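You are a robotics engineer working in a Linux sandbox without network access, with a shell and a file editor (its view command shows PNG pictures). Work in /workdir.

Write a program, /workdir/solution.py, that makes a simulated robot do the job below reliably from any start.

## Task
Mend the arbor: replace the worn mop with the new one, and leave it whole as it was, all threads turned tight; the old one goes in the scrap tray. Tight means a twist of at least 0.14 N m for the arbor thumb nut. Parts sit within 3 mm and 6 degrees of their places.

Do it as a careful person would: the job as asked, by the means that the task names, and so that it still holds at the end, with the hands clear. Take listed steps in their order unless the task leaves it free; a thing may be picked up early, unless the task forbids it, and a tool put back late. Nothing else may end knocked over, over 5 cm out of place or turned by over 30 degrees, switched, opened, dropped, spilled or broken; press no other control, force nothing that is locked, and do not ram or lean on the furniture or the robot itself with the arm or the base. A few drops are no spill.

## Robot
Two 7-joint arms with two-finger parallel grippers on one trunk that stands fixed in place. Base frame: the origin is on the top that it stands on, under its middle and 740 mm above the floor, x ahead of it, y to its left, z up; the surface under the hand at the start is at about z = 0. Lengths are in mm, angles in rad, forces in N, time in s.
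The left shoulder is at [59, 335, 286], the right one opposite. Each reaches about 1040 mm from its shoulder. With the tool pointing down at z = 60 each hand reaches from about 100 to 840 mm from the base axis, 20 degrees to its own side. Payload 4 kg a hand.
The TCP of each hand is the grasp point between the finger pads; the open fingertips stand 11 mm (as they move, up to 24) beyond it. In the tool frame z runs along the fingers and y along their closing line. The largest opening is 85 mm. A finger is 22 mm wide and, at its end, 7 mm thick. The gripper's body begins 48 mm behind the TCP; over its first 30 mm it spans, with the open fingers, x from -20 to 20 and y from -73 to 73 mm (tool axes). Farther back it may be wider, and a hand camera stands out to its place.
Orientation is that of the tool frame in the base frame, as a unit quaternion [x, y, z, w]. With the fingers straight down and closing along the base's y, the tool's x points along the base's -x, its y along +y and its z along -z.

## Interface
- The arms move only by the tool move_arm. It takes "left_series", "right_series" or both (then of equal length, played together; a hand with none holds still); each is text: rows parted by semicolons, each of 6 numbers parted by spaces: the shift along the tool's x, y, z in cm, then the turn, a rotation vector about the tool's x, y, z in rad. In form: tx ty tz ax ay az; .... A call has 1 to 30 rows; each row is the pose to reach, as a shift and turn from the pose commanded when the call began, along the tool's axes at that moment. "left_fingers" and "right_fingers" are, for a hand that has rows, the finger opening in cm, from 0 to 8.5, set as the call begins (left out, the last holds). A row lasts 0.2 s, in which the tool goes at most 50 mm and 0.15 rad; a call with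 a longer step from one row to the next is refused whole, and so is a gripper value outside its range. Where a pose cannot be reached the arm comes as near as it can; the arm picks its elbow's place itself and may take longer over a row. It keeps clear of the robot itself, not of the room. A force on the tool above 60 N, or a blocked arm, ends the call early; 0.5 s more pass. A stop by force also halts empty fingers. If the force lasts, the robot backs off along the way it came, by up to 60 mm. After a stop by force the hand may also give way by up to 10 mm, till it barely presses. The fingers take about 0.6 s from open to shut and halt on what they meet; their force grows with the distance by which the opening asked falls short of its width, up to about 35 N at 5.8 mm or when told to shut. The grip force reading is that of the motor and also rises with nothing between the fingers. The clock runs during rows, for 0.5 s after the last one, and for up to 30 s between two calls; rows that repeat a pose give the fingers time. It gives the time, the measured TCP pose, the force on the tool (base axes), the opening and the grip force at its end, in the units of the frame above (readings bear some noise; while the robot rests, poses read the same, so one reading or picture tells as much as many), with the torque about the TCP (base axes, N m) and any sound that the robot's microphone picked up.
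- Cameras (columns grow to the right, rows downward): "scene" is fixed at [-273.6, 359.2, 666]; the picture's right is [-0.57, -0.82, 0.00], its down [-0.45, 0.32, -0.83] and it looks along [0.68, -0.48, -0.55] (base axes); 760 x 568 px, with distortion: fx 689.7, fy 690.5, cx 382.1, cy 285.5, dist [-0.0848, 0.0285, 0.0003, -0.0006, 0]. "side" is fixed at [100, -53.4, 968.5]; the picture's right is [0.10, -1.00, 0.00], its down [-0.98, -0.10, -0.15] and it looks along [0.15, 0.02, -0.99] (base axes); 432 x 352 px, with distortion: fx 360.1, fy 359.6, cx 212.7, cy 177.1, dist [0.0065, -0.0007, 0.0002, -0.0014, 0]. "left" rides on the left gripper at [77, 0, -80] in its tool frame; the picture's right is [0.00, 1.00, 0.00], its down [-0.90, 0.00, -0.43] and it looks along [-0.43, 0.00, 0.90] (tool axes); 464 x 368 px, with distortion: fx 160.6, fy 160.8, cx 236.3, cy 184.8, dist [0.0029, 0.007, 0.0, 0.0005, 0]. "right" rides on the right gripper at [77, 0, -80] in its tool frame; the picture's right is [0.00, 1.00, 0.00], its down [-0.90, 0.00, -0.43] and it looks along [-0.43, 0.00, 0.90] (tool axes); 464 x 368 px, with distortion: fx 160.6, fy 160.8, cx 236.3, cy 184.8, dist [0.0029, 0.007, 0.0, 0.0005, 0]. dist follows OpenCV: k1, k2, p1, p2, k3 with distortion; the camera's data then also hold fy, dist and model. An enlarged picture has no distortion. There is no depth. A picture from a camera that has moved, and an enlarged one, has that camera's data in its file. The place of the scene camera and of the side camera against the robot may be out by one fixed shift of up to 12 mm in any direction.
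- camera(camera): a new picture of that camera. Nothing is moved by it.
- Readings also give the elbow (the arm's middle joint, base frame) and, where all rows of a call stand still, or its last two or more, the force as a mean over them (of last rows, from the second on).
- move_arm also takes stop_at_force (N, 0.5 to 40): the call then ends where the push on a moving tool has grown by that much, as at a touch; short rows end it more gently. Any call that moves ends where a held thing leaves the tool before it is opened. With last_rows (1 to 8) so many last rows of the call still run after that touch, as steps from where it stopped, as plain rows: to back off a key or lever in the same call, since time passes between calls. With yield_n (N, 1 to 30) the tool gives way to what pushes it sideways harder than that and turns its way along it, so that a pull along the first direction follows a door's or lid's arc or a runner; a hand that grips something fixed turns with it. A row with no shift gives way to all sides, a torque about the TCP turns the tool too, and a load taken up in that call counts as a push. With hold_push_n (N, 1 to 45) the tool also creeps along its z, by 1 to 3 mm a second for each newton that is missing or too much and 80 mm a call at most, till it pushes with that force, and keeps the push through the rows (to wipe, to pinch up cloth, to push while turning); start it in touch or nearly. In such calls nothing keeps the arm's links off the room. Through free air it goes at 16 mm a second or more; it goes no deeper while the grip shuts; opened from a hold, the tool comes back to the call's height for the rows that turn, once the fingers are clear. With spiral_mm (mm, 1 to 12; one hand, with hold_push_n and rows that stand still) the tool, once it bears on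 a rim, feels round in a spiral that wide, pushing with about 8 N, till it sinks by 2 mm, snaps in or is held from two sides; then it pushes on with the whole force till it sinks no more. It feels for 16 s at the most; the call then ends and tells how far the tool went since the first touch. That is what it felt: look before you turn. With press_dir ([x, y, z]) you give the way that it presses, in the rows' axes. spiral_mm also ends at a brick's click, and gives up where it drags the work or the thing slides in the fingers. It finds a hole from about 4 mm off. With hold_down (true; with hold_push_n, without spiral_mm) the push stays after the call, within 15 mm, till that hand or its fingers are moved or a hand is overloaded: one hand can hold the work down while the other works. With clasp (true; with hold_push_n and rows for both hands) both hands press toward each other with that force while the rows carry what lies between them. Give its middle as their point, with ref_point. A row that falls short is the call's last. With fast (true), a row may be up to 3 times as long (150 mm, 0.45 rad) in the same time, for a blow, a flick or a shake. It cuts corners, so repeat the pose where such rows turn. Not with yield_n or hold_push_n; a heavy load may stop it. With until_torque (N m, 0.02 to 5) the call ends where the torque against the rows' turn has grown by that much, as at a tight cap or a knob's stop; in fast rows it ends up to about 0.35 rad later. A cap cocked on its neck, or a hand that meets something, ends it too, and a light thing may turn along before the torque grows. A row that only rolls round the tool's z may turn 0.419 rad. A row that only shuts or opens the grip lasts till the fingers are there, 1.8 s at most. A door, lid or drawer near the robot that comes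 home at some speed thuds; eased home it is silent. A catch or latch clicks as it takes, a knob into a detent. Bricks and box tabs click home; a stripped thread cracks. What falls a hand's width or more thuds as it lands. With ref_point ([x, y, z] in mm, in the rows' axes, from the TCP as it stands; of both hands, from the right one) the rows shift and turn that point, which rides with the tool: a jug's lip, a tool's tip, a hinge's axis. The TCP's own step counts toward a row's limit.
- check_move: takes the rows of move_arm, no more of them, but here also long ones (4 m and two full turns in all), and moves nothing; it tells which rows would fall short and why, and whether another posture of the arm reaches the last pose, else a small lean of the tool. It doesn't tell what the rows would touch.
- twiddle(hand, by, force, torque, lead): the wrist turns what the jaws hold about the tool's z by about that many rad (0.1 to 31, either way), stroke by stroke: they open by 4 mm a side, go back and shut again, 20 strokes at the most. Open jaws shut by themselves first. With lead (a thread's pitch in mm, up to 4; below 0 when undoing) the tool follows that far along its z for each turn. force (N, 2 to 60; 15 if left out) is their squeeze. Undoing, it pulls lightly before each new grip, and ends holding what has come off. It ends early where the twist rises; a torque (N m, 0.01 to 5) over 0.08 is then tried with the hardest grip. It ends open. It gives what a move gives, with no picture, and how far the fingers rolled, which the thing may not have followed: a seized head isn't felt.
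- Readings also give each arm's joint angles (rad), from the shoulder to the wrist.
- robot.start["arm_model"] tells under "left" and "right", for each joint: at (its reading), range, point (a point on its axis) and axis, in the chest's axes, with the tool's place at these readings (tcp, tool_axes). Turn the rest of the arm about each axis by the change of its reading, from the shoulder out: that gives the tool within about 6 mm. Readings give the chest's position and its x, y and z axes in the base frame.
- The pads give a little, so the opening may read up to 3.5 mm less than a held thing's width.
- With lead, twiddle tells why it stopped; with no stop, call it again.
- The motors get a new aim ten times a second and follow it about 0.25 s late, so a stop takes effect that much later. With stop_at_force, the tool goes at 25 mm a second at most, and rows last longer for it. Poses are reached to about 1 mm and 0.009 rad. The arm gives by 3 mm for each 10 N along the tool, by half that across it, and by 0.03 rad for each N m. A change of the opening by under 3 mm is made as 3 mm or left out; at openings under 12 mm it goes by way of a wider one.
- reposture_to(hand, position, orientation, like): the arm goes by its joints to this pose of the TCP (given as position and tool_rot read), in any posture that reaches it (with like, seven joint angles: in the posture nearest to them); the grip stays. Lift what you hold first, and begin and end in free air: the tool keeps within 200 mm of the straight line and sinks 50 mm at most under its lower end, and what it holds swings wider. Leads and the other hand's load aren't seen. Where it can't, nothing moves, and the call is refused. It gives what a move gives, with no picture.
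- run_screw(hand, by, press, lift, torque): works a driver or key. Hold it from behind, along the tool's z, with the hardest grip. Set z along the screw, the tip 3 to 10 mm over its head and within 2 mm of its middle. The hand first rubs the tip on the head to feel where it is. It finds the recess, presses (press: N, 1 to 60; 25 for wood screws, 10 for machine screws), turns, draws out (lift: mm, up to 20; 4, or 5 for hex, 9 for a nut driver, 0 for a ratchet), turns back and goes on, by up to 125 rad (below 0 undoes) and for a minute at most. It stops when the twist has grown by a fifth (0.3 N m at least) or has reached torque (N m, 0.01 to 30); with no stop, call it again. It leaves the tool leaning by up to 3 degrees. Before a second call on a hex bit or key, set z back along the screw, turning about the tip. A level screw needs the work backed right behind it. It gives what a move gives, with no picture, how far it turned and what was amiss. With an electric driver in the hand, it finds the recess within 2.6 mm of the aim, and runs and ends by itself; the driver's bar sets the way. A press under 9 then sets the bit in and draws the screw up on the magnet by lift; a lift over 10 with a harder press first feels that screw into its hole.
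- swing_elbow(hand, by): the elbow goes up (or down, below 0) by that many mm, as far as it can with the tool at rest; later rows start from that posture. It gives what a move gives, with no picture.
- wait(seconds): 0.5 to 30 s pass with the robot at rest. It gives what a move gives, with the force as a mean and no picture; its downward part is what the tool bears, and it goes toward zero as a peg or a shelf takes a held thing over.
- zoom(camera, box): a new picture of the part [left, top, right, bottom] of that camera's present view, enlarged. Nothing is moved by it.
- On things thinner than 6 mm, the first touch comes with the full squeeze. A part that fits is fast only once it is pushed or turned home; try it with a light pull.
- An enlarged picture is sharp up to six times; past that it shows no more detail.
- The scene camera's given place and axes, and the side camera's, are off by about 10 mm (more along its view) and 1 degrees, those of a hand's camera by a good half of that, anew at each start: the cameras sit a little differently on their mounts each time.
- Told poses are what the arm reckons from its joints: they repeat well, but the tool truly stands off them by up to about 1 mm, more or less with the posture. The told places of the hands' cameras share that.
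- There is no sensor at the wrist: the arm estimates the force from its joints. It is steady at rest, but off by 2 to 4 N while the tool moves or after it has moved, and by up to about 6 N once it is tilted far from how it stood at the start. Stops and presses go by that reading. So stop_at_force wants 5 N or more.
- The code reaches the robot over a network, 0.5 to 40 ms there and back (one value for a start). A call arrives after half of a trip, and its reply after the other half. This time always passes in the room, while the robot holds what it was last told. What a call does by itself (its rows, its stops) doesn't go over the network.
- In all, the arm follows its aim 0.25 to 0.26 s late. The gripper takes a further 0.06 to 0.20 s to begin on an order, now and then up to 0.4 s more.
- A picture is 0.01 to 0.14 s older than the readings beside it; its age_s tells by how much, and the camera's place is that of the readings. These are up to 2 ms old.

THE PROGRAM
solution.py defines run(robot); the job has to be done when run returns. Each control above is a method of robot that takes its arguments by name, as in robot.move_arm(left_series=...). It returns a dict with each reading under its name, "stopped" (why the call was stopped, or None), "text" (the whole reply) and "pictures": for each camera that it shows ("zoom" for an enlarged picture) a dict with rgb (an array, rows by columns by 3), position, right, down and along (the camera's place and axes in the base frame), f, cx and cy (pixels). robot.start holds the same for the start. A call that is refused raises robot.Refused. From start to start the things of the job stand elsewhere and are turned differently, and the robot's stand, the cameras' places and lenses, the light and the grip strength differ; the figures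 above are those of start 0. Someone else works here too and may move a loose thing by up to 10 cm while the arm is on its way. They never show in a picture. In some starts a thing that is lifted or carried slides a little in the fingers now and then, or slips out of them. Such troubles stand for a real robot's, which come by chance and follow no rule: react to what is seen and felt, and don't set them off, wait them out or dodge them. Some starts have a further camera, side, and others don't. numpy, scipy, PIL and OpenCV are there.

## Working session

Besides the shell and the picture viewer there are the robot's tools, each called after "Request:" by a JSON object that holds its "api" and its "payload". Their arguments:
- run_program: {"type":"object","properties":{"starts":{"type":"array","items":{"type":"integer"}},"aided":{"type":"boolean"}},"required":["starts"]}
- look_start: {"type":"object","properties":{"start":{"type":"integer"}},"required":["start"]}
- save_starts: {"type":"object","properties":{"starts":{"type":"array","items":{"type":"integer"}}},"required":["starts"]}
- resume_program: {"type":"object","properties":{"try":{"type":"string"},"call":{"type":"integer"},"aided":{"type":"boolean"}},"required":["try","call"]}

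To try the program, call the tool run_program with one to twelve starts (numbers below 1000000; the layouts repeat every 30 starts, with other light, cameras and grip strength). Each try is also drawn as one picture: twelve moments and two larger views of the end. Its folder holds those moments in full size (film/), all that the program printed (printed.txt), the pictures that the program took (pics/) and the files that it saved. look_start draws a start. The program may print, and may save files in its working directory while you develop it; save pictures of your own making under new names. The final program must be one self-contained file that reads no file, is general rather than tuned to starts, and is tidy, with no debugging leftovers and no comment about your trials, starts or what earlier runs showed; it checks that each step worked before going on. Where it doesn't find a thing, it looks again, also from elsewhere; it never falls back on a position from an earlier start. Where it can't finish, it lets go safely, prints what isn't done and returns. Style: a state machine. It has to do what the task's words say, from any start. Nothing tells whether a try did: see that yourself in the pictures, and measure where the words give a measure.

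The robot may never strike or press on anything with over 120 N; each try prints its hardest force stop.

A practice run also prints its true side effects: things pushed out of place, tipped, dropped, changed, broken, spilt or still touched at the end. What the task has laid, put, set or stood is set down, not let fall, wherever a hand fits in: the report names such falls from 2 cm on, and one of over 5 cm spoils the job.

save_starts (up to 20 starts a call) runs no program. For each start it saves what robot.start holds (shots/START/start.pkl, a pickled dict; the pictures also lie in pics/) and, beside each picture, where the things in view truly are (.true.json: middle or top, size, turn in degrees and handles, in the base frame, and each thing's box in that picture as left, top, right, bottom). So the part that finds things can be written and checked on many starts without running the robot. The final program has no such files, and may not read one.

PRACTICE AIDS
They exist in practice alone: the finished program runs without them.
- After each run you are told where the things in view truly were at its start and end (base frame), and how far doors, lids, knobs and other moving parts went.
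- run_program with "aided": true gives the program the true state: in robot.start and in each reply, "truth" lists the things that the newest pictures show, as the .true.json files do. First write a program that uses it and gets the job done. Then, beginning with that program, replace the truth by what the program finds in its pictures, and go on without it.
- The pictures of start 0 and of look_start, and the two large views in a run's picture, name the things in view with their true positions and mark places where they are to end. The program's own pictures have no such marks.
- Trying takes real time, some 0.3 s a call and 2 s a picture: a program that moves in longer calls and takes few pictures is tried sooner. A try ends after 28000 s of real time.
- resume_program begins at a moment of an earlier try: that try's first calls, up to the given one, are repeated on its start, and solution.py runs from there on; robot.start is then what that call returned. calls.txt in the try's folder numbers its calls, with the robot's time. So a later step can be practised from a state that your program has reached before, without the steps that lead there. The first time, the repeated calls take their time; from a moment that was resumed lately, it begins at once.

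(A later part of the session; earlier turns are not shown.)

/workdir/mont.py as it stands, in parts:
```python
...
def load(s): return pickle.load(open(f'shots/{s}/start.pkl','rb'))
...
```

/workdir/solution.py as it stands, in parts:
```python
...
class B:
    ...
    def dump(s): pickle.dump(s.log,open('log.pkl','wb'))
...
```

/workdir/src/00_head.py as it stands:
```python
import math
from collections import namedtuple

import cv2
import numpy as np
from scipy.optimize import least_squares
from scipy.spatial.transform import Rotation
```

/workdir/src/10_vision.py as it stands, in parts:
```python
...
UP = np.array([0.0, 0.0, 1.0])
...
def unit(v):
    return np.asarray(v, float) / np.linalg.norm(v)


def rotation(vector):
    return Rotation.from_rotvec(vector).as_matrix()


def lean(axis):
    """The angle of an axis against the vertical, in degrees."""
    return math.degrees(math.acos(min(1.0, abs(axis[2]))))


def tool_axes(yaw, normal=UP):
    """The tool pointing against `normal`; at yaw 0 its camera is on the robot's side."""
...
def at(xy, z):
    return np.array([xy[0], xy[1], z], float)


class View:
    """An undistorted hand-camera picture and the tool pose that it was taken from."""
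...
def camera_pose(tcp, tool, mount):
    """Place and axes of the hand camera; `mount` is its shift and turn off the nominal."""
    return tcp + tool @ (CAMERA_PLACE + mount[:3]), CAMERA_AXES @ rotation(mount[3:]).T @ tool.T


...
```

```bash
cd /workdir; sed -n '/^def tr/,$p' runs/007_start9/solution.py; echo ------; sed -n '/^def tr/,$p' runs/008_start9/solution.py; echo -----; sed -n '/^def tr/,$p' runs/006_start9/solution.py;  echo -----; sed -n '/^def tr/,$p' runs/005_start9/solution.py; cut -c1-250 runs/005_start9/printed.txt | head -40; python3 - <<'E'
import pickle
L=pickle.load(open('runs/007_start9/log.pkl','rb'))
print(L[3]['last']['text'])
print(L[3]['pic'].keys())
E
```

```text
def tr(b,r=None,names=('nut','polishing')):
    r=r or b.last
    print('   TRUTH',[(t['name'][-6:],t['centre'],t['yaw'],t['tilt']) for t in r['truth'] if any(n in t['name'] for n in names) and 'board' not in t['name']])
def go(b,P,M,**k):
    b.goto(P,M,quiet=True,**k); b.goto(P,M,**k)
def run(robot):
    b=B(robot); b.call('wait',seconds=0.5); b.init()
    b.scene=robot.camera(camera='scene')['pictures']['scene']
    b.campose0=b.campose
    b.campose=lambda c: b.scene if c=='scene' else b.campose0(c)
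    A=np.array([228.,-32,0])
    b.goto(A+[0,0,200],down(-65))
    b.goto(A+[0,0,200],down(200)); b.goto(A+[0,0,200],down(100)); M=down(0); b.goto(A+[0,0,200],M)
    def hand(tag,dz=-18,half=25):
        b.pic(tag,X=b.pose()[0]+[0,0,dz],half=half)
    hand('nut in hand',-12)
    b.pic('scene',cam='scene',X=b.pose()[0]+[0,0,-20],half=40)
    spots={'nut':np.array([350.,40,0]),'collar':np.array([350.,-40,0]),'flange':np.array([365.,-115,0])}
    def put(n,zest,op):
        S=spots[n]
        b.goto(S+[0,0,200],M); go(b,S+[0,0,zest+6],M)
        b.goto(S+[0,0,zest-4],M,step=1,stop_at_force=5); tr(b,names=(n,))
        b.grip(op); tr(b,names=(n,))
        b.pic('scene',cam='scene',X=S+[0,0,10],half=40)
        b.goto(S+[0,0,60],M); b.pic(n+' on table',X=S+[0,0,10],half=30)
        b.goto(S+[0,0,200],M)
    put('nut',26,45)
    for n,z,op,w in (('collar',140,40,20),('flange',129.5,48,32),('worn',111,72,56)):
        b.grip(op)
        go(b,A+[0,0,185],M); b.pic(n+' on arbor',X=A+[0,0,125],half=35)
        go(b,A+[0,0,z],M); b.pic('scene',cam='scene',X=A+[0,0,z-20],half=40)
        b.grip(0); hand(n+' gripped',half=35)
        b.goto(A+[0,0,190],M,step=5,stop_at_force=10); tr(b,names=(n,'polishing'))
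        hand(n+' in hand',half=35)
        if n!='worn': put(n,28 if n=='collar' else 25.5,op)
    Tr=np.array([264,-214,0.])
    b.goto(Tr+[0,0,190],M); b.goto(Tr+[0,0,35],M); b.goto(Tr+[0,0,20],M,step=1,stop_at_force=5); tr(b,names=('worn',))
    b.grip(68); b.pic('scene',cam='scene',X=Tr+[0,0,20],half=70); b.goto(Tr+[0,0,190],M); b.pic('tray',X=Tr,half=70)
    go(b,A+[0,0,185],M); b.pic('spindle',X=A+[0,0,125],half=35); b.pic('scene',cam='scene',X=A+[0,0,110],half=40);b.pic('full')
    S=np.array([400,100,0.])
    b.goto(S+[0,0,185],M)
    S=np.array([345,105,0.])
    for op in (0,20,32,45):
        b.goto(S+[0,0,40],M); b.grip(op); go(b,S+[0,0,30],M); b.goto(S+[0,0,8],M,step=1,stop_at_force=5); b.call('wait',seconds=0.5)
    S=np.array([130,-130,0.]);b.goto([345,105,190],M);b.goto(S+[20,0,190],M)
    b.dump()
------
def tr(b,r=None,names=('nut','polishing')):
    r=r or b.last
    print('   TRUTH',[(t['name'][-6:],t['centre'],t['yaw'],t['tilt']) for t in r['truth'] if any(n in t['name'] for n in names) and 'board' not in t['name']])
def go(b,P,M,**k):
    b.goto(P,M,quiet=True,**k); b.goto(P,M,**k)
def run(robot):
    b=B(robot); b.call('wait',seconds=0.5); b.init()
    b.scene=robot.camera(camera='scene')['pictures']['scene']
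    b.campose0=b.campose
    b.campose=lambda c: b.scene if c=='scene' else b.campose0(c)
    A=np.array([228.,-32,0]); M=down(0)
    def hand(tag,dz=-18,half=25):
        b.pic(tag,X=b.pose()[0]+[0,0,dz],half=half)
    N=np.array([340,169,13.])
    b.goto([200,0,200],M); b.goto(N+[0,0,190],M); b.grip(75)
    b.goto(N+[0,0,70],M); b.pic('new',X=N,half=40)
    Mt=R.from_euler('y',12,degrees=True).as_matrix()@M
    go(b,N-Mt[:,2]*50,Mt); b.pic('new',X=N,half=40)
    go(b,N-Mt[:,2]*16,Mt); b.grip(0); b.pic('new',X=N,half=40)
    b.goto(N+[0,0,60],Mt); b.goto(N+[0,0,190],M); tr(b,names=('new',)); hand('new in hand',-10,40)
    def insert(n,zb,seat,op,off=(0,0)):
        # zb: TCP above part bottom
        go(b,A+[off[0],off[1],140+zb+4],M); tr(b,names=(n,'polishing')); hand(n+' over',-14,40)
        b.goto(A+[off[0],off[1],seat+zb-3],M,step=2,stop_at_force=6); tr(b,names=(n,'polishing')); hand(n+' seated',-14,40)
        b.grip(op); tr(b,names=(n,'polishing')); b.goto(A+[0,0,200],M); b.pic(n+' on arbor',X=A+[0,0,125],half=35)
    insert('new',23,90,70)
    for n,S,z,seat,op,off in (('flange',[364,-116],26.5,104,48,(1.5,0)),('collar',[351,-41],28,112,40,(0,1.2))):
        b.grip(op); b.goto(S+[200],M); go(b,S+[z],M); b.grip(0); b.goto(S+[200],M); insert(n,z,seat,op,off)
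    b.grip(45); S=[350,40]; b.goto(S+[200],M); go(b,S+[26.5],M); b.grip(0); b.goto(S+[200],M)
    b.goto(A+[0,0,200],down(120)); b.goto(A+[0,0,200],down(270)); M=down(270)
    go(b,A+[0,0,172],M); hand('nut over',-14,40)
    b.goto(A+[0,0,155],M,step=1,stop_at_force=6); tr(b)
    b.pic('scene',cam='scene',X=A+[0,0,130],half=40)
    for k in range(6):
        b.call('move_arm',left_series=';'.join(f'0 0 0 0 0 {0.785*min(i,6)/6}' for i in range(1,9)),hold_push_n=5); tr(b)
    b.call('move_arm',left_series='0 0 -0.2 0 0 0;0 0 -0.4 0 0 0;0 0 -0.4 0 0 0;0 0 -0.4 0 0 0'); tr(b)
    b.call('move_arm',left_series='0 0 0.3 0 0 0'); tr(b)
    b.dump()
-----
def tr(b,r,names=('nut','polishing')):
    print('   TRUTH',[(t['name'][-6:],t['centre'],t['yaw'],t['tilt']) for t in r['truth'] if any(n in t['name'] for n in names) and 'board' not in t['name']])
def run(robot):
    b=B(robot); b.call('wait',seconds=0.5); b.init()
    b.scene=robot.camera(camera='scene')['pictures']['scene']
    b.campose0=b.campose
    b.campose=lambda c: b.scene if c=='scene' else b.campose0(c)
    A=np.array([228.,-32,0])
    b.goto(A+[0,0,162],down(-45))
    z=162
    for stroke in range(5):
        b.grip(45)
        for y in (-135,135,45,-20,-20): b.goto(A+[0,0,z],down(y),quiet=True)
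        b.grip(0)
        for k in range(7):
            r=b.call('move_arm',left_series=';'.join(f'0 0 {-0.0155*min(i,6)/6} 0 0 {-0.785*min(i,6)/6}' for i in range(1,9)))
            tr(b,r)
        z=b.pose()[0][2]
        b.pic('scene',cam='scene',X=A+[0,0,130],half=40)
        r=b.call('move_arm',left_series='0 0 -0.15 0 0 0;0 0 -0.3 0 0 0;0 0 -0.3 0 0 0;0 0 -0.3 0 0 0'); tr(b,r)
        if b.pose()[0][2]>z+2:
            print('FREE'); 
            r=b.call('move_arm',left_series='0 0 -1 0 0 0;0 0 -2 0 0 0;0 0 -2 0 0 0;0 0 -2 0 0 0'); tr(b,r)
            tr(b,b.pic('scene',cam='scene',X=A+[0,0,140],half=40))
            break
        r=b.call('move_arm',left_series='0 0 0.3 0 0 0'); tr(b,r)
    b.dump()
-----
def tr(b,r,names=('nut','collar','flange','mop','polishing')):
    print('   TRUTH',[(t['name'],t['centre'],t['yaw'],t['tilt']) for t in r['truth'] if any(n in t['name'] for n in names) and 'board' not in t['name']])
def run(robot):
    b=B(robot); b.call('wait',seconds=0.5); b.init()
    b.scene=robot.camera(camera='scene')['pictures']['scene']
    b.campose0=b.campose
    b.campose=lambda c: b.scene if c=='scene' else b.campose0(c)
    A=np.array([228.,-32,0])
    b.goto(A+[0,0,162],down(-45))
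    b.goto(A+[0,0,162],down(-135))
    b.goto(A+[0,0,162],down(135))
    b.goto(A+[0,0,162],down(90))
    b.goto(A+[0,0,162],down(90))
    b.grip(0)
    b.call('wait',seconds=0.5)
    tr(b,b.pic('scene',cam='scene',X=A+[0,0,130],half=40))
    b.goto(A+[0,0,166],step=1,hold=3)
    tr(b,b.pic('scene',cam='scene',X=A+[0,0,130],half=40))
    if abs(b.last['left_wrist_force'][2])>6:
        b.goto(A+[0,0,164.5],down(200),hold=3)
        tr(b,b.pic('scene',cam='scene',X=A+[0,0,130],half=40))
    b.goto(A+[0,0,190],step=1,hold=3,stop_at_force=15)
    tr(b,b.pic('scene',cam='scene',X=A+[0,0,130],half=40))
    b.pic('full'); b.pic('z',X=A+[0,0,155],half=35)
    b.dump()
wait {'seconds': 0.5} t 223.4 [227.9 -31.5 162.5] rot [  1.53  -0.24 -45.54] F [1.1, -0.5, -0.3] M [0.08, 0.23, -0.1] gap 44.4 0.0 j7 -3.068 | None []
[ 76.73   0.78 -80.52] [-0.43 -0.    0.9 ] [-0.  1.  0.]
move_arm {} t 224.2 [228.1 -32.1 161.5] rot [  0.12   0.12 -44.92] F [2.0, -0.4, -0.2] M [-0.1, 0.6, 0.19] gap 44.4 0.0 j7 -3.019 | None []
move_arm {} t 227.1 [228.  -31.9 162.5] rot [   0.15    0.15 -135.23] F [2.6, 1.2, 0.8] M [-0.03, 0.52, 0.12] gap 44.4 0.0 j7 -1.665 | None []
move_arm {} t 230.0 [228.2 -32.3 161.9] rot [  0.     0.15 135.08] F [2.0, -1.2, 0.9] M [-0.12, 0.18, 0.1] gap 44.4 0.0 j7 -0.302 | None []
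move_arm {} t 231.7 [227.7 -32.3 162.1] rot [-0.13  0.   89.84] F [1.0, 1.0, -0.7] M [-0.01, 0.26, -0.08] gap 44.4 0.1 j7 0.379 | None []
move_arm {} t 232.4 [227.7 -32.3 162.2] rot [-0.13  0.   90.  ] F [1.1, 1.1, -0.7] M [-0.03, 0.27, -0.05] gap 44.4 0.0 j7 0.375 | None []
move_arm {'left_fingers': 0.0} t 233.5 [228.7 -31.4 162.1] rot [-0.13  0.   90.49] F [2.6, 0.1, -1.4] M [-0.1, 0.09, 0.09] gap 29.9 39.7 j7 0.372 | None []
wait {'seconds': 0.5} t 234.5 [228.7 -31.4 162.1] rot [-0.13  0.   90.32] F [3.1, 0.1, -1.3] M [-0.11, 0.07, 0.11] gap 29.9 40.1 j7 0.37 | None []
   TRUTH [('polishing arbor', [228.0, -32.0, 70.0], -105.0, 0), ('new mop', [340.0, 169.0, 13.0], -73.0, 12), ('arbor flange', [228.0, -32.0, 108.0], -105.0, 0), ('arbor collar', [228.0, -32.0, 120.0], -105.0, 0), ('arbor thumb nut', [228.0, -32.0, 1
move_arm {} t 236.6 [228.7 -31.5 162.1] rot [-0.13 -0.13 90.49] F [5.8, -1.4, -8.1] M [-0.15, 0.07, 0.1] gap 29.9 40.1 j7 0.368 | None []
   TRUTH [('polishing arbor', [228.0, -32.0, 70.0], -105.0, 0), ('new mop', [340.0, 169.0, 13.0], -73.0, 12), ('arbor flange', [228.0, -32.0, 108.0], -105.0, 0), ('arbor collar', [228.0, -32.0, 120.0], -105.0, 0), ('arbor thumb nut', [228.0, -32.0, 1
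move_arm {} t 240.5 [228.2 -31.5 162.9] rot [   0.49    0.16 -160.19] F [6.9, -1.5, -10.0] M [0.04, 0.22, -0.07] gap 29.9 39.6 j7 -1.299 | None []
   TRUTH [('polishing arbor', [228.0, -32.0, 70.0], -105.0, 0), ('new mop', [340.0, 169.0, 13.0], -73.0, 12), ('arbor flange', [228.0, -32.0, 108.0], -105.0, 0), ('arbor collar', [228.0, -32.0, 120.0], -105.0, 0), ('arbor thumb nut', [228.0, -32.0, 1
move_arm {'stop_at_force': 15} t 243.8 [227.2 -32.8 181.4] rot [  -0.16   -0.16 -160.3 ] F [1.3, 0.7, 0.1] M [-0.09, 0.23, 0.12] gap 0.0 32.3 j7 -1.311 | stopped in row 14 (left hand): the held thing left the tool; the commanded pose is now the measu
move_arm {'stop_at_force': 15} t 246.7 [227.8 -32.5 190.3] rot [   0.33    0.33 -160.19] F [2.0, 0.4, -0.9] M [-0.01, 0.56, 0.07] gap 0.0 32.4 j7 -1.326 | None []
   TRUTH [('polishing arbor', [224.0, -34.0, 70.0], -109.0, 0), ('new mop', [340.0, 169.0, 13.0], -73.0, 12), ('arbor flange', [224.0, -34.0, 108.0], -109.0, 0), ('arbor collar', [224.0, -34.0, 120.0], -109.0, 0), ('arbor thumb nut', [224.0, -34.0, 1
time: 273.4
left_position: [350.5, 40.2, 60.3]
left_tool_rot: [0.002, 1.0, 0.0, -0.003]
left_wrist_force: [2.2, 1.4, 0.2]
left_moment: [-0.04, 0.42, 0.03]
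left_finger_gap: 45.3
left_finger_force: 0.1
left_joint angles: [0.632, 0.618, -0.208, 1.951, 0.208, 0.597, 2.171]
left_elbow: [258.9, 191.1, 630.0]
right_position: [329.8, -480.4, 399.5]
right_tool_rot: [0.0, 1.0, 0.001, -0.001]
right_wrist_force: [-0.5, -1.6, 1.4]
right_moment: [0.22, 0.01, 0.05]
right_finger_gap: 85.1
right_finger_force: 0.1
right_joint angles: [1.616, -0.796, 0.969, 1.597, 0.691, 1.969, 2.628]
right_elbow: [81.1, -626.0, 584.1]
left joints allow a turn about the tool's z of: [1.745, -6.283]
chest position: [-0.1, -0.2, 285.8]
chest axes: [[1.0, 0.0, 0.0], [0.0, 1.0, 0.0], [0.0, 0.0, 1.0]]
dict_keys(['position', 'right', 'down', 'along', 'f', 'cx', 'cy', 'age_s', 'rgb'])
```

```bash
cd /workdir; python3 - <<'E'
import pickle,numpy as np
for s in range(30):
    d=pickle.load(open(f'shots/{s}/start.pkl','rb'))
    print(s,d['left_position'],d['left_joint angles'],d['left_elbow'],'|',d['right_position'],d['right_joint angles'][6], d['chest position'] if 'chest position' in d else '')
print(d.keys()); print(d['pictures']['left'].keys()); print({k:v for k,v in d['pictures']['left'].items() if k!='rgb'})
print([j['range'] for j in d['arm_model']['left']['joints']] if 'joints' in d['arm_model']['left'] else d['arm_model']['left'])
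E
cat runs/007_start9/calls.txt | head -5 | cut -c1-200; sed -n '/^def run/,$p' runs/004_start9/solution.py
```

```text
0 [428.0, 167.8, 293.9] [-0.197, 0.353, -0.845, 1.6, 0.272, 1.311, 2.456] [196.0, 365.0, 682.1] | [417.9, -190.5, 364.9] 2.548 [0.0, 0.1, 285.9]
1 [423.1, 180.4, 351.2] [-0.136, 0.255, -0.689, 1.484, 0.162, 1.461, 2.588] [160.1, 350.9, 693.9] | [363.1, -100.9, 389.0] 2.419 [-0.0, 0.0, 285.7]
2 [456.4, 56.3, 373.2] [0.478, 0.422, -0.213, 1.119, 0.087, 1.611, 2.471] [215.1, 256.1, 670.2] | [430.6, -331.5, 297.2] 2.421 [0.1, -0.2, 285.8]
3 [349.5, 299.7, 380.2] [1.838, -0.485, 1.124, 1.702, 0.435, 1.655, 2.414] [119.3, 512.0, 660.9] | [375.2, -28.2, 326.0] 2.363 [-0.1, -0.0, 286.0]
4 [516.4, 434.9, 303.7] [0.321, 0.475, 0.885, 1.401, -0.365, 1.435, -2.583] [248.8, 275.0, 657.9] | [374.7, -30.9, 323.0] 2.368 [0.1, -0.1, 286.1]
5 [391.2, 241.8, 352.5] [2.169, -0.379, 1.503, 1.663, 0.38, 1.508, 2.447] [154.0, 448.0, 679.0] | [446.0, -111.8, 305.9] 2.447 [0.1, 0.2, 285.8]
6 [422.8, 180.6, 345.5] [-0.024, 0.234, -0.532, 1.503, 0.119, 1.438, 2.63] [154.0, 339.1, 695.9] | [412.9, -202.5, 355.7] 2.423 [-0.1, -0.1, 285.6]
7 [396.6, 232.7, 360.7] [2.241, -0.412, 1.51, 1.62, 0.41, 1.552, 2.396] [169.9, 449.8, 674.0] | [430.8, -160.2, 354.0] 2.527 [0.2, 0.0, 285.8]
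8 [368.0, 78.1, 390.4] [0.661, 0.201, -0.028, 1.365, 0.007, 1.576, 2.45] [129.0, 283.0, 698.1] | [444.6, -312.1, 339.6] 2.545 [0.1, -0.1, 286.0]
9 [369.4, 72.2, 371.1] [0.597, 0.218, -0.124, 1.405, 0.028, 1.52, 2.421] [138.0, 284.1, 697.0] | [380.2, -260.0, 389.5] 2.321 [-0.1, -0.2, 285.8]
10 [356.9, 119.9, 365.8] [0.208, 0.147, -0.478, 1.529, 0.068, 1.482, 2.452] [118.9, 324.0, 702.0] | [430.7, -160.3, 323.2] 2.519 [0.0, 0.1, 285.6]
11 [428.0, 168.6, 330.4] [-0.093, 0.288, -0.675, 1.511, 0.182, 1.405, 2.548] [174.0, 347.1, 690.2] | [426.7, -171.5, 304.3] 2.496 [0.0, -0.0, 285.8]
12 [451.9, 88.7, 317.2] [0.309, 0.391, -0.367, 1.363, 0.138, 1.41, 2.468] [212.0, 287.1, 676.1] | [403.3, -220.3, 386.1] 2.443 [0.1, -0.2, 285.7]
13 [449.3, 100.3, 318.4] [0.26, 0.375, -0.405, 1.388, 0.148, 1.407, 2.477] [209.0, 296.9, 678.2] | [422.7, -342.9, 339.9] 2.527 [-0.1, 0.1, 285.8]
14 [423.0, 180.4, 299.8] [-0.126, 0.284, -0.674, 1.618, 0.182, 1.306, 2.564] [172.0, 351.1, 690.7] | [494.7, -225.7, 316.9] 2.47 [0.0, 0.1, 286.0]
15 [357.6, 116.2, 368.3] [0.257, 0.15, -0.429, 1.513, 0.063, 1.492, 2.454] [120.0, 320.1, 702.1] | [407.5, -214.2, 381.5] 2.461 [0.1, -0.0, 285.8]
16 [357.2, 290.0, 385.5] [1.864, -0.44, 1.18, 1.667, 0.407, 1.644, 2.45] [119.0, 493.8, 669.0] | [369.5, -71.6, 371.3] 2.4 [0.0, -0.1, 285.9]
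17 [493.4, 440.4, 290.0] [0.344, 0.435, 0.904, 1.508, -0.346, 1.367, -2.557] [234.2, 276.1, 665.0] | [376.1, 8.0, 385.7] 2.323 [-0.1, 0.1, 285.7]
18 [423.1, 180.9, 320.0] [-0.264, 0.312, -0.876, 1.564, 0.243, 1.379, 2.505] [178.1, 370.2, 688.1] | [435.8, -145.5, 316.9] 2.532 [-0.0, 0.1, 285.6]
19 [423.1, 181.4, 375.5] [-0.276, 0.295, -0.911, 1.407, 0.23, 1.552, 2.524] [171.0, 370.0, 689.9] | [438.5, -138.3, 305.6] 2.501 [0.0, -0.1, 285.8]
20 [434.9, 150.8, 356.0] [0.054, 0.29, -0.541, 1.401, 0.15, 1.489, 2.553] [176.9, 330.3, 689.9] | [408.6, -211.1, 366.9] 2.436 [-0.1, -0.0, 285.7]
21 [418.6, 346.4, 327.9] [-1.014, 0.681, -1.731, 1.632, 0.672, 1.623, 2.421] [186.1, 556.9, 617.0] | [369.0, -74.5, 386.3] 2.452 [0.1, 0.1, 286.0]
22 [408.8, 209.4, 339.6] [-0.241, 0.199, -0.696, 1.581, 0.127, 1.408, 2.677] [135.0, 355.1, 699.1] | [353.8, -127.3, 384.7] 2.473 [-0.1, -0.0, 285.9]
23 [413.9, 200.0, 332.5] [-0.346, 0.265, -0.899, 1.574, 0.211, 1.405, 2.569] [156.8, 372.9, 692.8] | [430.2, -161.3, 362.4] 2.501 [-0.0, 0.0, 285.9]
24 [412.4, 472.5, 330.4] [0.503, 0.269, 1.159, 1.621, -0.248, 1.414, -2.459] [167.1, 281.9, 689.9] | [374.1, 42.4, 337.4] 2.299 [0.1, -0.0, 285.6]
25 [430.9, 160.0, 322.0] [-0.211, 0.365, -0.909, 1.511, 0.29, 1.407, 2.428] [200.1, 367.9, 681.1] | [440.2, -133.0, 339.6] 2.449 [0.0, 0.1, 285.9]
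26 [448.4, 105.9, 293.8] [0.103, 0.421, -0.634, 1.456, 0.251, 1.347, 2.389] [227.9, 320.0, 670.8] | [390.8, -243.1, 378.0] 2.433 [-0.0, -0.1, 285.7]
27 [457.4, 51.8, 391.7] [0.494, 0.431, -0.204, 1.044, 0.084, 1.67, 2.473] [215.7, 252.0, 669.0] | [407.7, -360.4, 293.3] 2.426 [0.3, -0.1, 285.7]
28 [403.3, 221.4, 352.5] [0.024, 0.129, -0.321, 1.581, 0.04, 1.436, 2.793] [111.9, 333.9, 702.9] | [494.1, -226.0, 300.4] 2.541 [0.0, 0.1, 285.8]
29 [462.1, 285.6, 295.3] [-0.721, 0.586, -1.37, 1.585, 0.581, 1.449, 2.457] [224.0, 488.0, 640.3] | [435.8, -148.5, 355.1] 2.55 [-0.2, -0.0, 285.9]
dict_keys(['stopped', 'text', 'time', 'left_position', 'left_tool_rot', 'left_wrist_force', 'left_moment', 'left_finger_gap', 'left_finger_force', 'left_joint angles', 'left_elbow', 'right_position', 'right_tool_rot', 'right_wrist_force', 'right_moment', 'right_finger_gap', 'right_finger_force', 'right_joint angles', 'right_elbow', 'chest position', 'chest axes', 'pictures', 'arm_model'])
dict_keys(['position', 'right', 'down', 'along', 'f', 'cx', 'cy', 'fy', 'dist', 'model', 'age_s', 'rgb'])
{'position': array([384.1, 286.6, 375.9]), 'right': array([0.0054, 1.    , 0.0025]), 'down': array([ 0.9021, -0.006 ,  0.4314]), 'along': array([ 4.314e-01, -1.000e-04, -9.022e-01]), 'f': 160.6, 'cx': 236.3, 'cy': 184.8, 'fy': 160.8, 'dist': array([0.0029, 0.007 , 0.    , 0.0005, 0.    ]), 'model': 'radial', 'age_s': 0.023}
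{'at': [-0.721, 0.58626, -1.36991, 1.58458, 0.5805, 1.4488, 2.45707], 'range': [[-3.05433, 3.05433], [-2.19911, 2.19911], [-3.05433, 3.05433], [0.03491, 2.53073], [-3.05433, 3.05433], [-2.04204, 2.04204], [-3.05433, 3.05433]], 'point': [[60.0, 330.0, -128.3], [56.5, 334.0, 0.0], [139.7, 415.7, 175.3], [224.0, 488.1, 354.0], [380.6, 352.1, 332.1], [461.6, 285.1, 319.2], [461.8, 285.4, 151.7]], 'axis': [[0.0, 0.0, -1.0], [-0.6601, 0.7511, 0.0], [0.4156, 0.3652, 0.833], [0.4814, 0.6888, -0.5421], [0.766, -0.6312, -0.1218], [0.6362, 0.7715, 0.0026], [0.0015, 0.0021, -1.0]], 'slides': [False, False, False, False, False, False, False], 'tcp': [462.0, 285.7, 9.7], 'tool_axes': [[-1.0, 0.0051, -0.0015], [0.0051, 1.0, 0.0021], [0.0015, 0.0021, -1.0]]}
1 1.8 s move_arm
2 4.0 s move_arm
3 5.5 s move_arm
4 5.5 s camera
5 5.5 s zoom
def run(robot):
    b=B(robot); b.init()
    T={t['name']:t for t in robot.start['truth']}
    A=np.array(T['arbor thumb nut']['centre']); A[2]=0
    b.goto([330,-480,400],h='right')
    for yaw,z in ((0,260),(0,190),(90,190),(180,190),(90,175)):
        b.goto(A+[0,0,z],down(yaw))
        b.goto(A+[0,0,z],down(yaw))
        b.pic('full'); b.pic('nut',X=A+[0,0,140],half=30)
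    b.grip(45)
    b.goto(A+[0,0,155],down(90))
    b.goto(A+[0,0,155],down(90))
    b.pic('full')
    b.pic('scene',cam='scene',X=A+[0,0,130],half=60)
    b.grip(0)
    b.pic('scene',cam='scene',X=A+[0,0,130],half=60)
    for i in range(4):
        r=b.call('twiddle',hand='left',by=-12,force=25,lead=-1.25)
        r2=b.pic('scene',cam='scene',X=A+[0,0,130],half=60)
        print([(t['name'],t['centre'],t['yaw']) for t in r2['truth'] if 'arbor' in t['name']])
        if r['left_finger_gap']<32: break
    b.dump()
```

```bash
cd /workdir; cat > src/05_parts.py <<'E'

# ---------------------------------------------------------------- the parts (mm)

# seat: height of its underside on the arbor; grip: the TCP's height over its underside;
# opening: of the fingers around it; edges: what the camera sees of it (see `outline`)
Part = namedtuple("Part", "name radius height seat grip opening edges")

MOP_EDGES = [("ring", 4.6, 0), ("ring", 9.7, 0), ("ring", 14.6, 0), ("ring", 19.5, 0), ("far", 27, 0.5)]
NUT = Part("thumb nut", 15, 14, 129, 26, 44,
           [("ring", 14.65, 0.5), ("near", 14.1, 0), ("ring", 4.7, 0), ("near", 14.65, 8.8)])
COLLAR = Part("collar", 10, 16, 112, 28, 38,
              [("ring", 9.85, 0.6), ("near", 9.3, 0), ("ring", 4.85, 0), ("far", 4.3, 0.6),
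               ("near", 9.85, 15.3)])
FLANGE = Part("flange", 16, 8, 104, 26, 48,
              [("ring", 15.65, 0.6), ("near", 15.1, 0), ("ring", 4.85, 0), ("far", 4.3, 0.6)])
WORN_MOP = Part("worn mop", 28, 14, 90, 22, 72, MOP_EDGES)
NEW_MOP = Part("new mop", 28, 14, 90, 23, 72, MOP_EDGES)

SPINDLE_TIP = 140.0
SPINDLE_EDGES = [("ring", 2.95, 0), ("sides", 4, (1.5, 10))]
PITCH = 1.25
E
cat > src/20_arm.py <<'E'


# ---------------------------------------------------------------- the arm and its camera

SHOULDER = np.array([59.0, 335.0])
ROLL_STEP = 0.41


def series(rows):
    return ";".join(" ".join(f"{value:.5f}" for value in row) for row in rows)


def turn_between(axes, other):
    """The turn from one set of tool axes to another, as a rotation vector about the first."""
    return Rotation.from_matrix(axes.T @ other).as_rotvec()


def yaw_range(point):
    """The yaws that the left wrist can take over a point."""
    bearing = math.atan2(point[1] - SHOULDER[1], point[0] - SHOULDER[0])
    return bearing + math.radians(25), bearing + math.radians(360)


class Arm:
    """The left arm. Rows count from the commanded pose, so that pose is tracked as `aim`."""

    def __init__(self, robot):
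        self.robot = robot
        self.lens = robot.start["pictures"]["left"]
        self.mount = np.zeros(6)
        self.read(robot.start)
        self.yaw = 0.0 if robot.start["left_joint angles"][6] > 0 else 2 * math.pi
        self.adopt_measured()

    def read(self, reply):
        self.position = np.array(reply["left_position"], float)
        self.axes = Rotation.from_quat(reply["left_tool_rot"]).as_matrix()
        self.force = np.array(reply["left_wrist_force"], float)
        self.twist = reply["left_moment"][2]
        self.gap = reply["left_finger_gap"]
        self.stopped = reply["stopped"]

    def adopt_measured(self):
        self.aim, self.aim_axes, self.normal = self.position, self.axes, -self.axes[:, 2]
        self.yaw -= turn_between(tool_axes(self.yaw, self.normal), self.axes)[2]

    def call(self, rows, opening=None, **options):
        if opening is not None:
            options["left_fingers"] = round(opening / 10, 2)
        self.read(self.robot.move_arm(left_series=series(rows), **options))

    def move(self, position, yaw=None, normal=None, step=45.0, rest=0, **options):
        """Go to a pose along a straight line. False if the tool did not get there.

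        With `rest` it then stands still for so many rows, and has to be in free air.
        """
        start = np.r_[self.aim, self.yaw, self.normal]
        way = np.r_[position, self.yaw if yaw is None else yaw,
                    self.normal if normal is None else normal] - start
        turn = abs(way[3]) + np.linalg.norm(way[4:])
        count = max(1, math.ceil(np.linalg.norm(way[:3]) / step), math.ceil(turn / 0.135))
        poses = [start + way * min(1.0, (i + 1) / count) for i in range(count + rest)]
        for batch in np.array_split(poses, math.ceil(len(poses) / (21 if turn > 2.8 else 30))):
            self.call([np.r_[self.aim_axes.T @ (pose[:3] - self.aim) / 10,
                             turn_between(self.aim_axes, tool_axes(pose[3], unit(pose[4:])))]
                       for pose in batch], **options)
            end = batch[-1]
            if self.stopped:
                end = start + way * ((self.position - start[:3]) @ way[:3]) / max(way[:3] @ way[:3], 1e-6)
            self.aim, self.yaw, self.normal = end[:3], end[3], unit(end[4:])
            self.aim_axes = tool_axes(self.yaw, self.normal)
            if self.stopped:
                if "row's line" not in self.stopped:
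                    self.adopt_measured()
                return False
        return self.follow_measured() if rest else True

    def follow_measured(self):
        """Keep the tracked aim from drifting, without taking over the scatter of one landing."""
        miss, twist = self.position - self.aim, turn_between(self.aim_axes, self.axes)
        if np.linalg.norm(miss) > 3 or np.linalg.norm(twist) > 0.03:
            self.adopt_measured()
            return False
        self.aim = self.aim + 0.3 * miss
        self.aim_axes = self.aim_axes @ rotation(0.25 * twist)
        return True

    def roll(self, angle, step=ROLL_STEP, delay=0, rest=0, **options):
        """Turn about the tool's z, counter-clockwise from above, after `delay` still rows."""
        count = max(1, math.ceil(abs(angle) / step))
        shares = np.clip(np.arange(1 - delay, count + rest + 1) / count, 0, 1)
        self.call([[0, 0, 0, 0, 0, -angle * share] for share in shares], **options)
        self.yaw += angle
        self.aim_axes = self.aim_axes @ rotation([0, 0, -angle])

    def grip(self, opening):
        self.call([np.zeros(6)], opening=opening)

    def zoom(self, box):
        reply = self.robot.zoom(camera="left", box=[int(round(side)) for side in box])
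        return View(reply["pictures"]["zoom"], self.position, self.mount)

    def look(self, points, radius):
        """An enlarged picture of all that lies within `radius` of the points."""
        place, axes = camera_pose(self.position, self.axes, self.mount)
        local = (np.atleast_2d(points) - place) @ axes.T
        depth = np.maximum(local[:, 2:], 20.0)
        pixels = [self.lens["cx"], self.lens["cy"]] + self.lens["f"] * local[:, :2] / depth
        margin = self.lens["f"] * radius * np.linalg.norm(local, axis=1, keepdims=True) / depth ** 2
        low, high = (pixels - margin).min(0), (pixels + margin).max(0)
        frame = np.array(self.lens["rgb"].shape[1::-1])
        half = frame / 2 * np.clip(np.max((high - low) / frame), 1 / 6, 1)
        middle = np.clip((low + high) / 2, half, frame - half)
        return self.zoom([*(middle - half), *(middle + half)])


def park_right_hand(robot):
    """Take the idle hand out to its own side, clear of the work and of the camera's view."""
    axes = Rotation.from_quat(robot.start["right_tool_rot"]).as_matrix()
    way = axes.T @ (np.array([330.0, -540.0, 400.0]) - robot.start["right_position"])
    count = math.ceil(np.linalg.norm(way) / 45) + 1
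    robot.move_arm(right_series=series(np.r_[way / 10 * (i + 1) / count, 0, 0, 0] for i in range(count)))
E
cat > dbg.py <<'E'


# ================================================================ development aid (not in the final program)
import pickle as _pickle, sys as _sys
np.set_printoptions(precision=2, suppress=True, linewidth=220, legacy='1.25')
_LOG = []
_TRUTH = {}


class _Spy:
    def __init__(self, robot):
        self._robot = robot
        self.start = robot.start
        self.Refused = robot.Refused
        self.n = 0
        self.last = robot.start
        self._truth(robot.start)

    def _truth(self, r):
        for t in r.get("truth") or []:
            _TRUTH[t["name"]] = t

    def __getattr__(self, name):
        def call(**k):
            r = getattr(self._robot, name)(**k)
            self.n += 1
            self._truth(r)
            if name in ("zoom", "camera"):
                p = list(r["pictures"].values())[0]
                q = dict(p); q["rgb"] = cv2.imencode(".png", p["rgb"])[1]
                _LOG.append(dict(n=self.n, pic=q, tcp=self.last["left_position"], gap=self.last["left_finger_gap"], truth=r.get("truth"), box=k.get("box"), who=[_sys._getframe(i).f_code.co_name for i in range(1, 5)]))
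                print(f"  #{self.n} picture {len(_LOG) - 1}", k.get("box"), p["rgb"].shape[:2])
            elif "left_position" in r:
                self.last = r
                M = Rotation.from_quat(r["left_tool_rot"]).as_matrix()
                extra = [l for l in r["text"].split("\n") if not l.startswith(("time", "left_", "right_", "chest", "left joints", "right joints", "stopped"))]
                tr = [(t["name"].split()[-1][:3] if "mop" not in t["name"] else t["name"][:3], t["centre"], t["yaw"], t["tilt"]) for t in r.get("truth") or [] if t["name"] in ("arbor thumb nut", "arbor collar", "arbor flange", "worn mop", "new mop") and np.linalg.norm(np.array(t["centre"]) - r["left_position"]) < 36]
                print(f"  #{self.n} t{r['time']}", name if name != "move_arm" else "", {a: b for a, b in k.items() if "series" not in a} or "", r["left_position"], "yaw %.1f" % math.degrees(math.atan2(-M[1, 0], -M[0, 0])), "lean %.1f" % lean(M[:, 2]),
                      "F", r["left_wrist_force"], "Mz", r["left_moment"][2], "gap", r["left_finger_gap"], r["left_finger_force"], "j7", r["left_joint angles"][6], ("STOP " + r["stopped"][8:75]) if r["stopped"] else "", extra or "", tr or "")
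            return r
        return call


_run = run


def run(robot):
    try:
        _run(_Spy(robot))
    finally:
        _pickle.dump(_LOG, open("log.pkl", "wb"))
E
cat > gather.py <<'E'


def run(robot):
    park_right_hand(robot)
    arm = Arm(robot)
    arm.move(np.array([300., 30, 300]), 0.0, UP, rest=1)
    print(robot.last["left_joint angles"], robot.last["left_elbow"], robot.last["right_position"])
    arm.zoom([0, 0, 464, 230]); arm.zoom([0, 0, 260, 215]); arm.zoom([204, 0, 464, 215])
    T = dict(_TRUTH)
    A = at(T["polishing arbor"]["centre"], 143)
    lo, hi = yaw_range(A)
    yaw = max(0.0, lo)
    def stand(off, yaw):
        arm.move(A - tool_axes(yaw) @ np.array(off, float), yaw, UP, rest=1, opening=70)
    stand((0, 0, 110), yaw); arm.look(A, 55)
    for off in ((0, 70, 60), (70, 0, 60), (0, -70, 60), (0, 0, 45)):
        stand(off, yaw); arm.look(A, 30)
    for k in (1, 2, 3):
        arm.roll(math.radians(95), rest=1); arm.look(A, 30)
    print(robot.last["left_joint angles"], robot.last["left_elbow"])
    arm.roll(hi - arm.yaw, rest=1)
    print(robot.last["left_joint angles"], robot.last["left_elbow"])
    arm.roll(lo - arm.yaw, rest=1)
    print(robot.last["left_joint angles"], robot.last["left_elbow"])
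    N = np.array(T["new mop"]["centre"])
    yaw = max(0.0, yaw_range(N)[0])
    arm.move(at(N, 200), yaw); arm.move(at(N, 100), rest=1); arm.look(N, 65)
    arm.move(at(N, 75), yaw + 1.5, rest=1); arm.look(N, 50)
    print(robot.last["left_joint angles"], robot.last["left_elbow"])
    arm.move(at(N, 200))
E
cat src/00_head.py src/05_parts.py src/10_vision.py src/20_arm.py gather.py dbg.py > solution.py; python3 -c "import solution"
```

```text
(no output)
```

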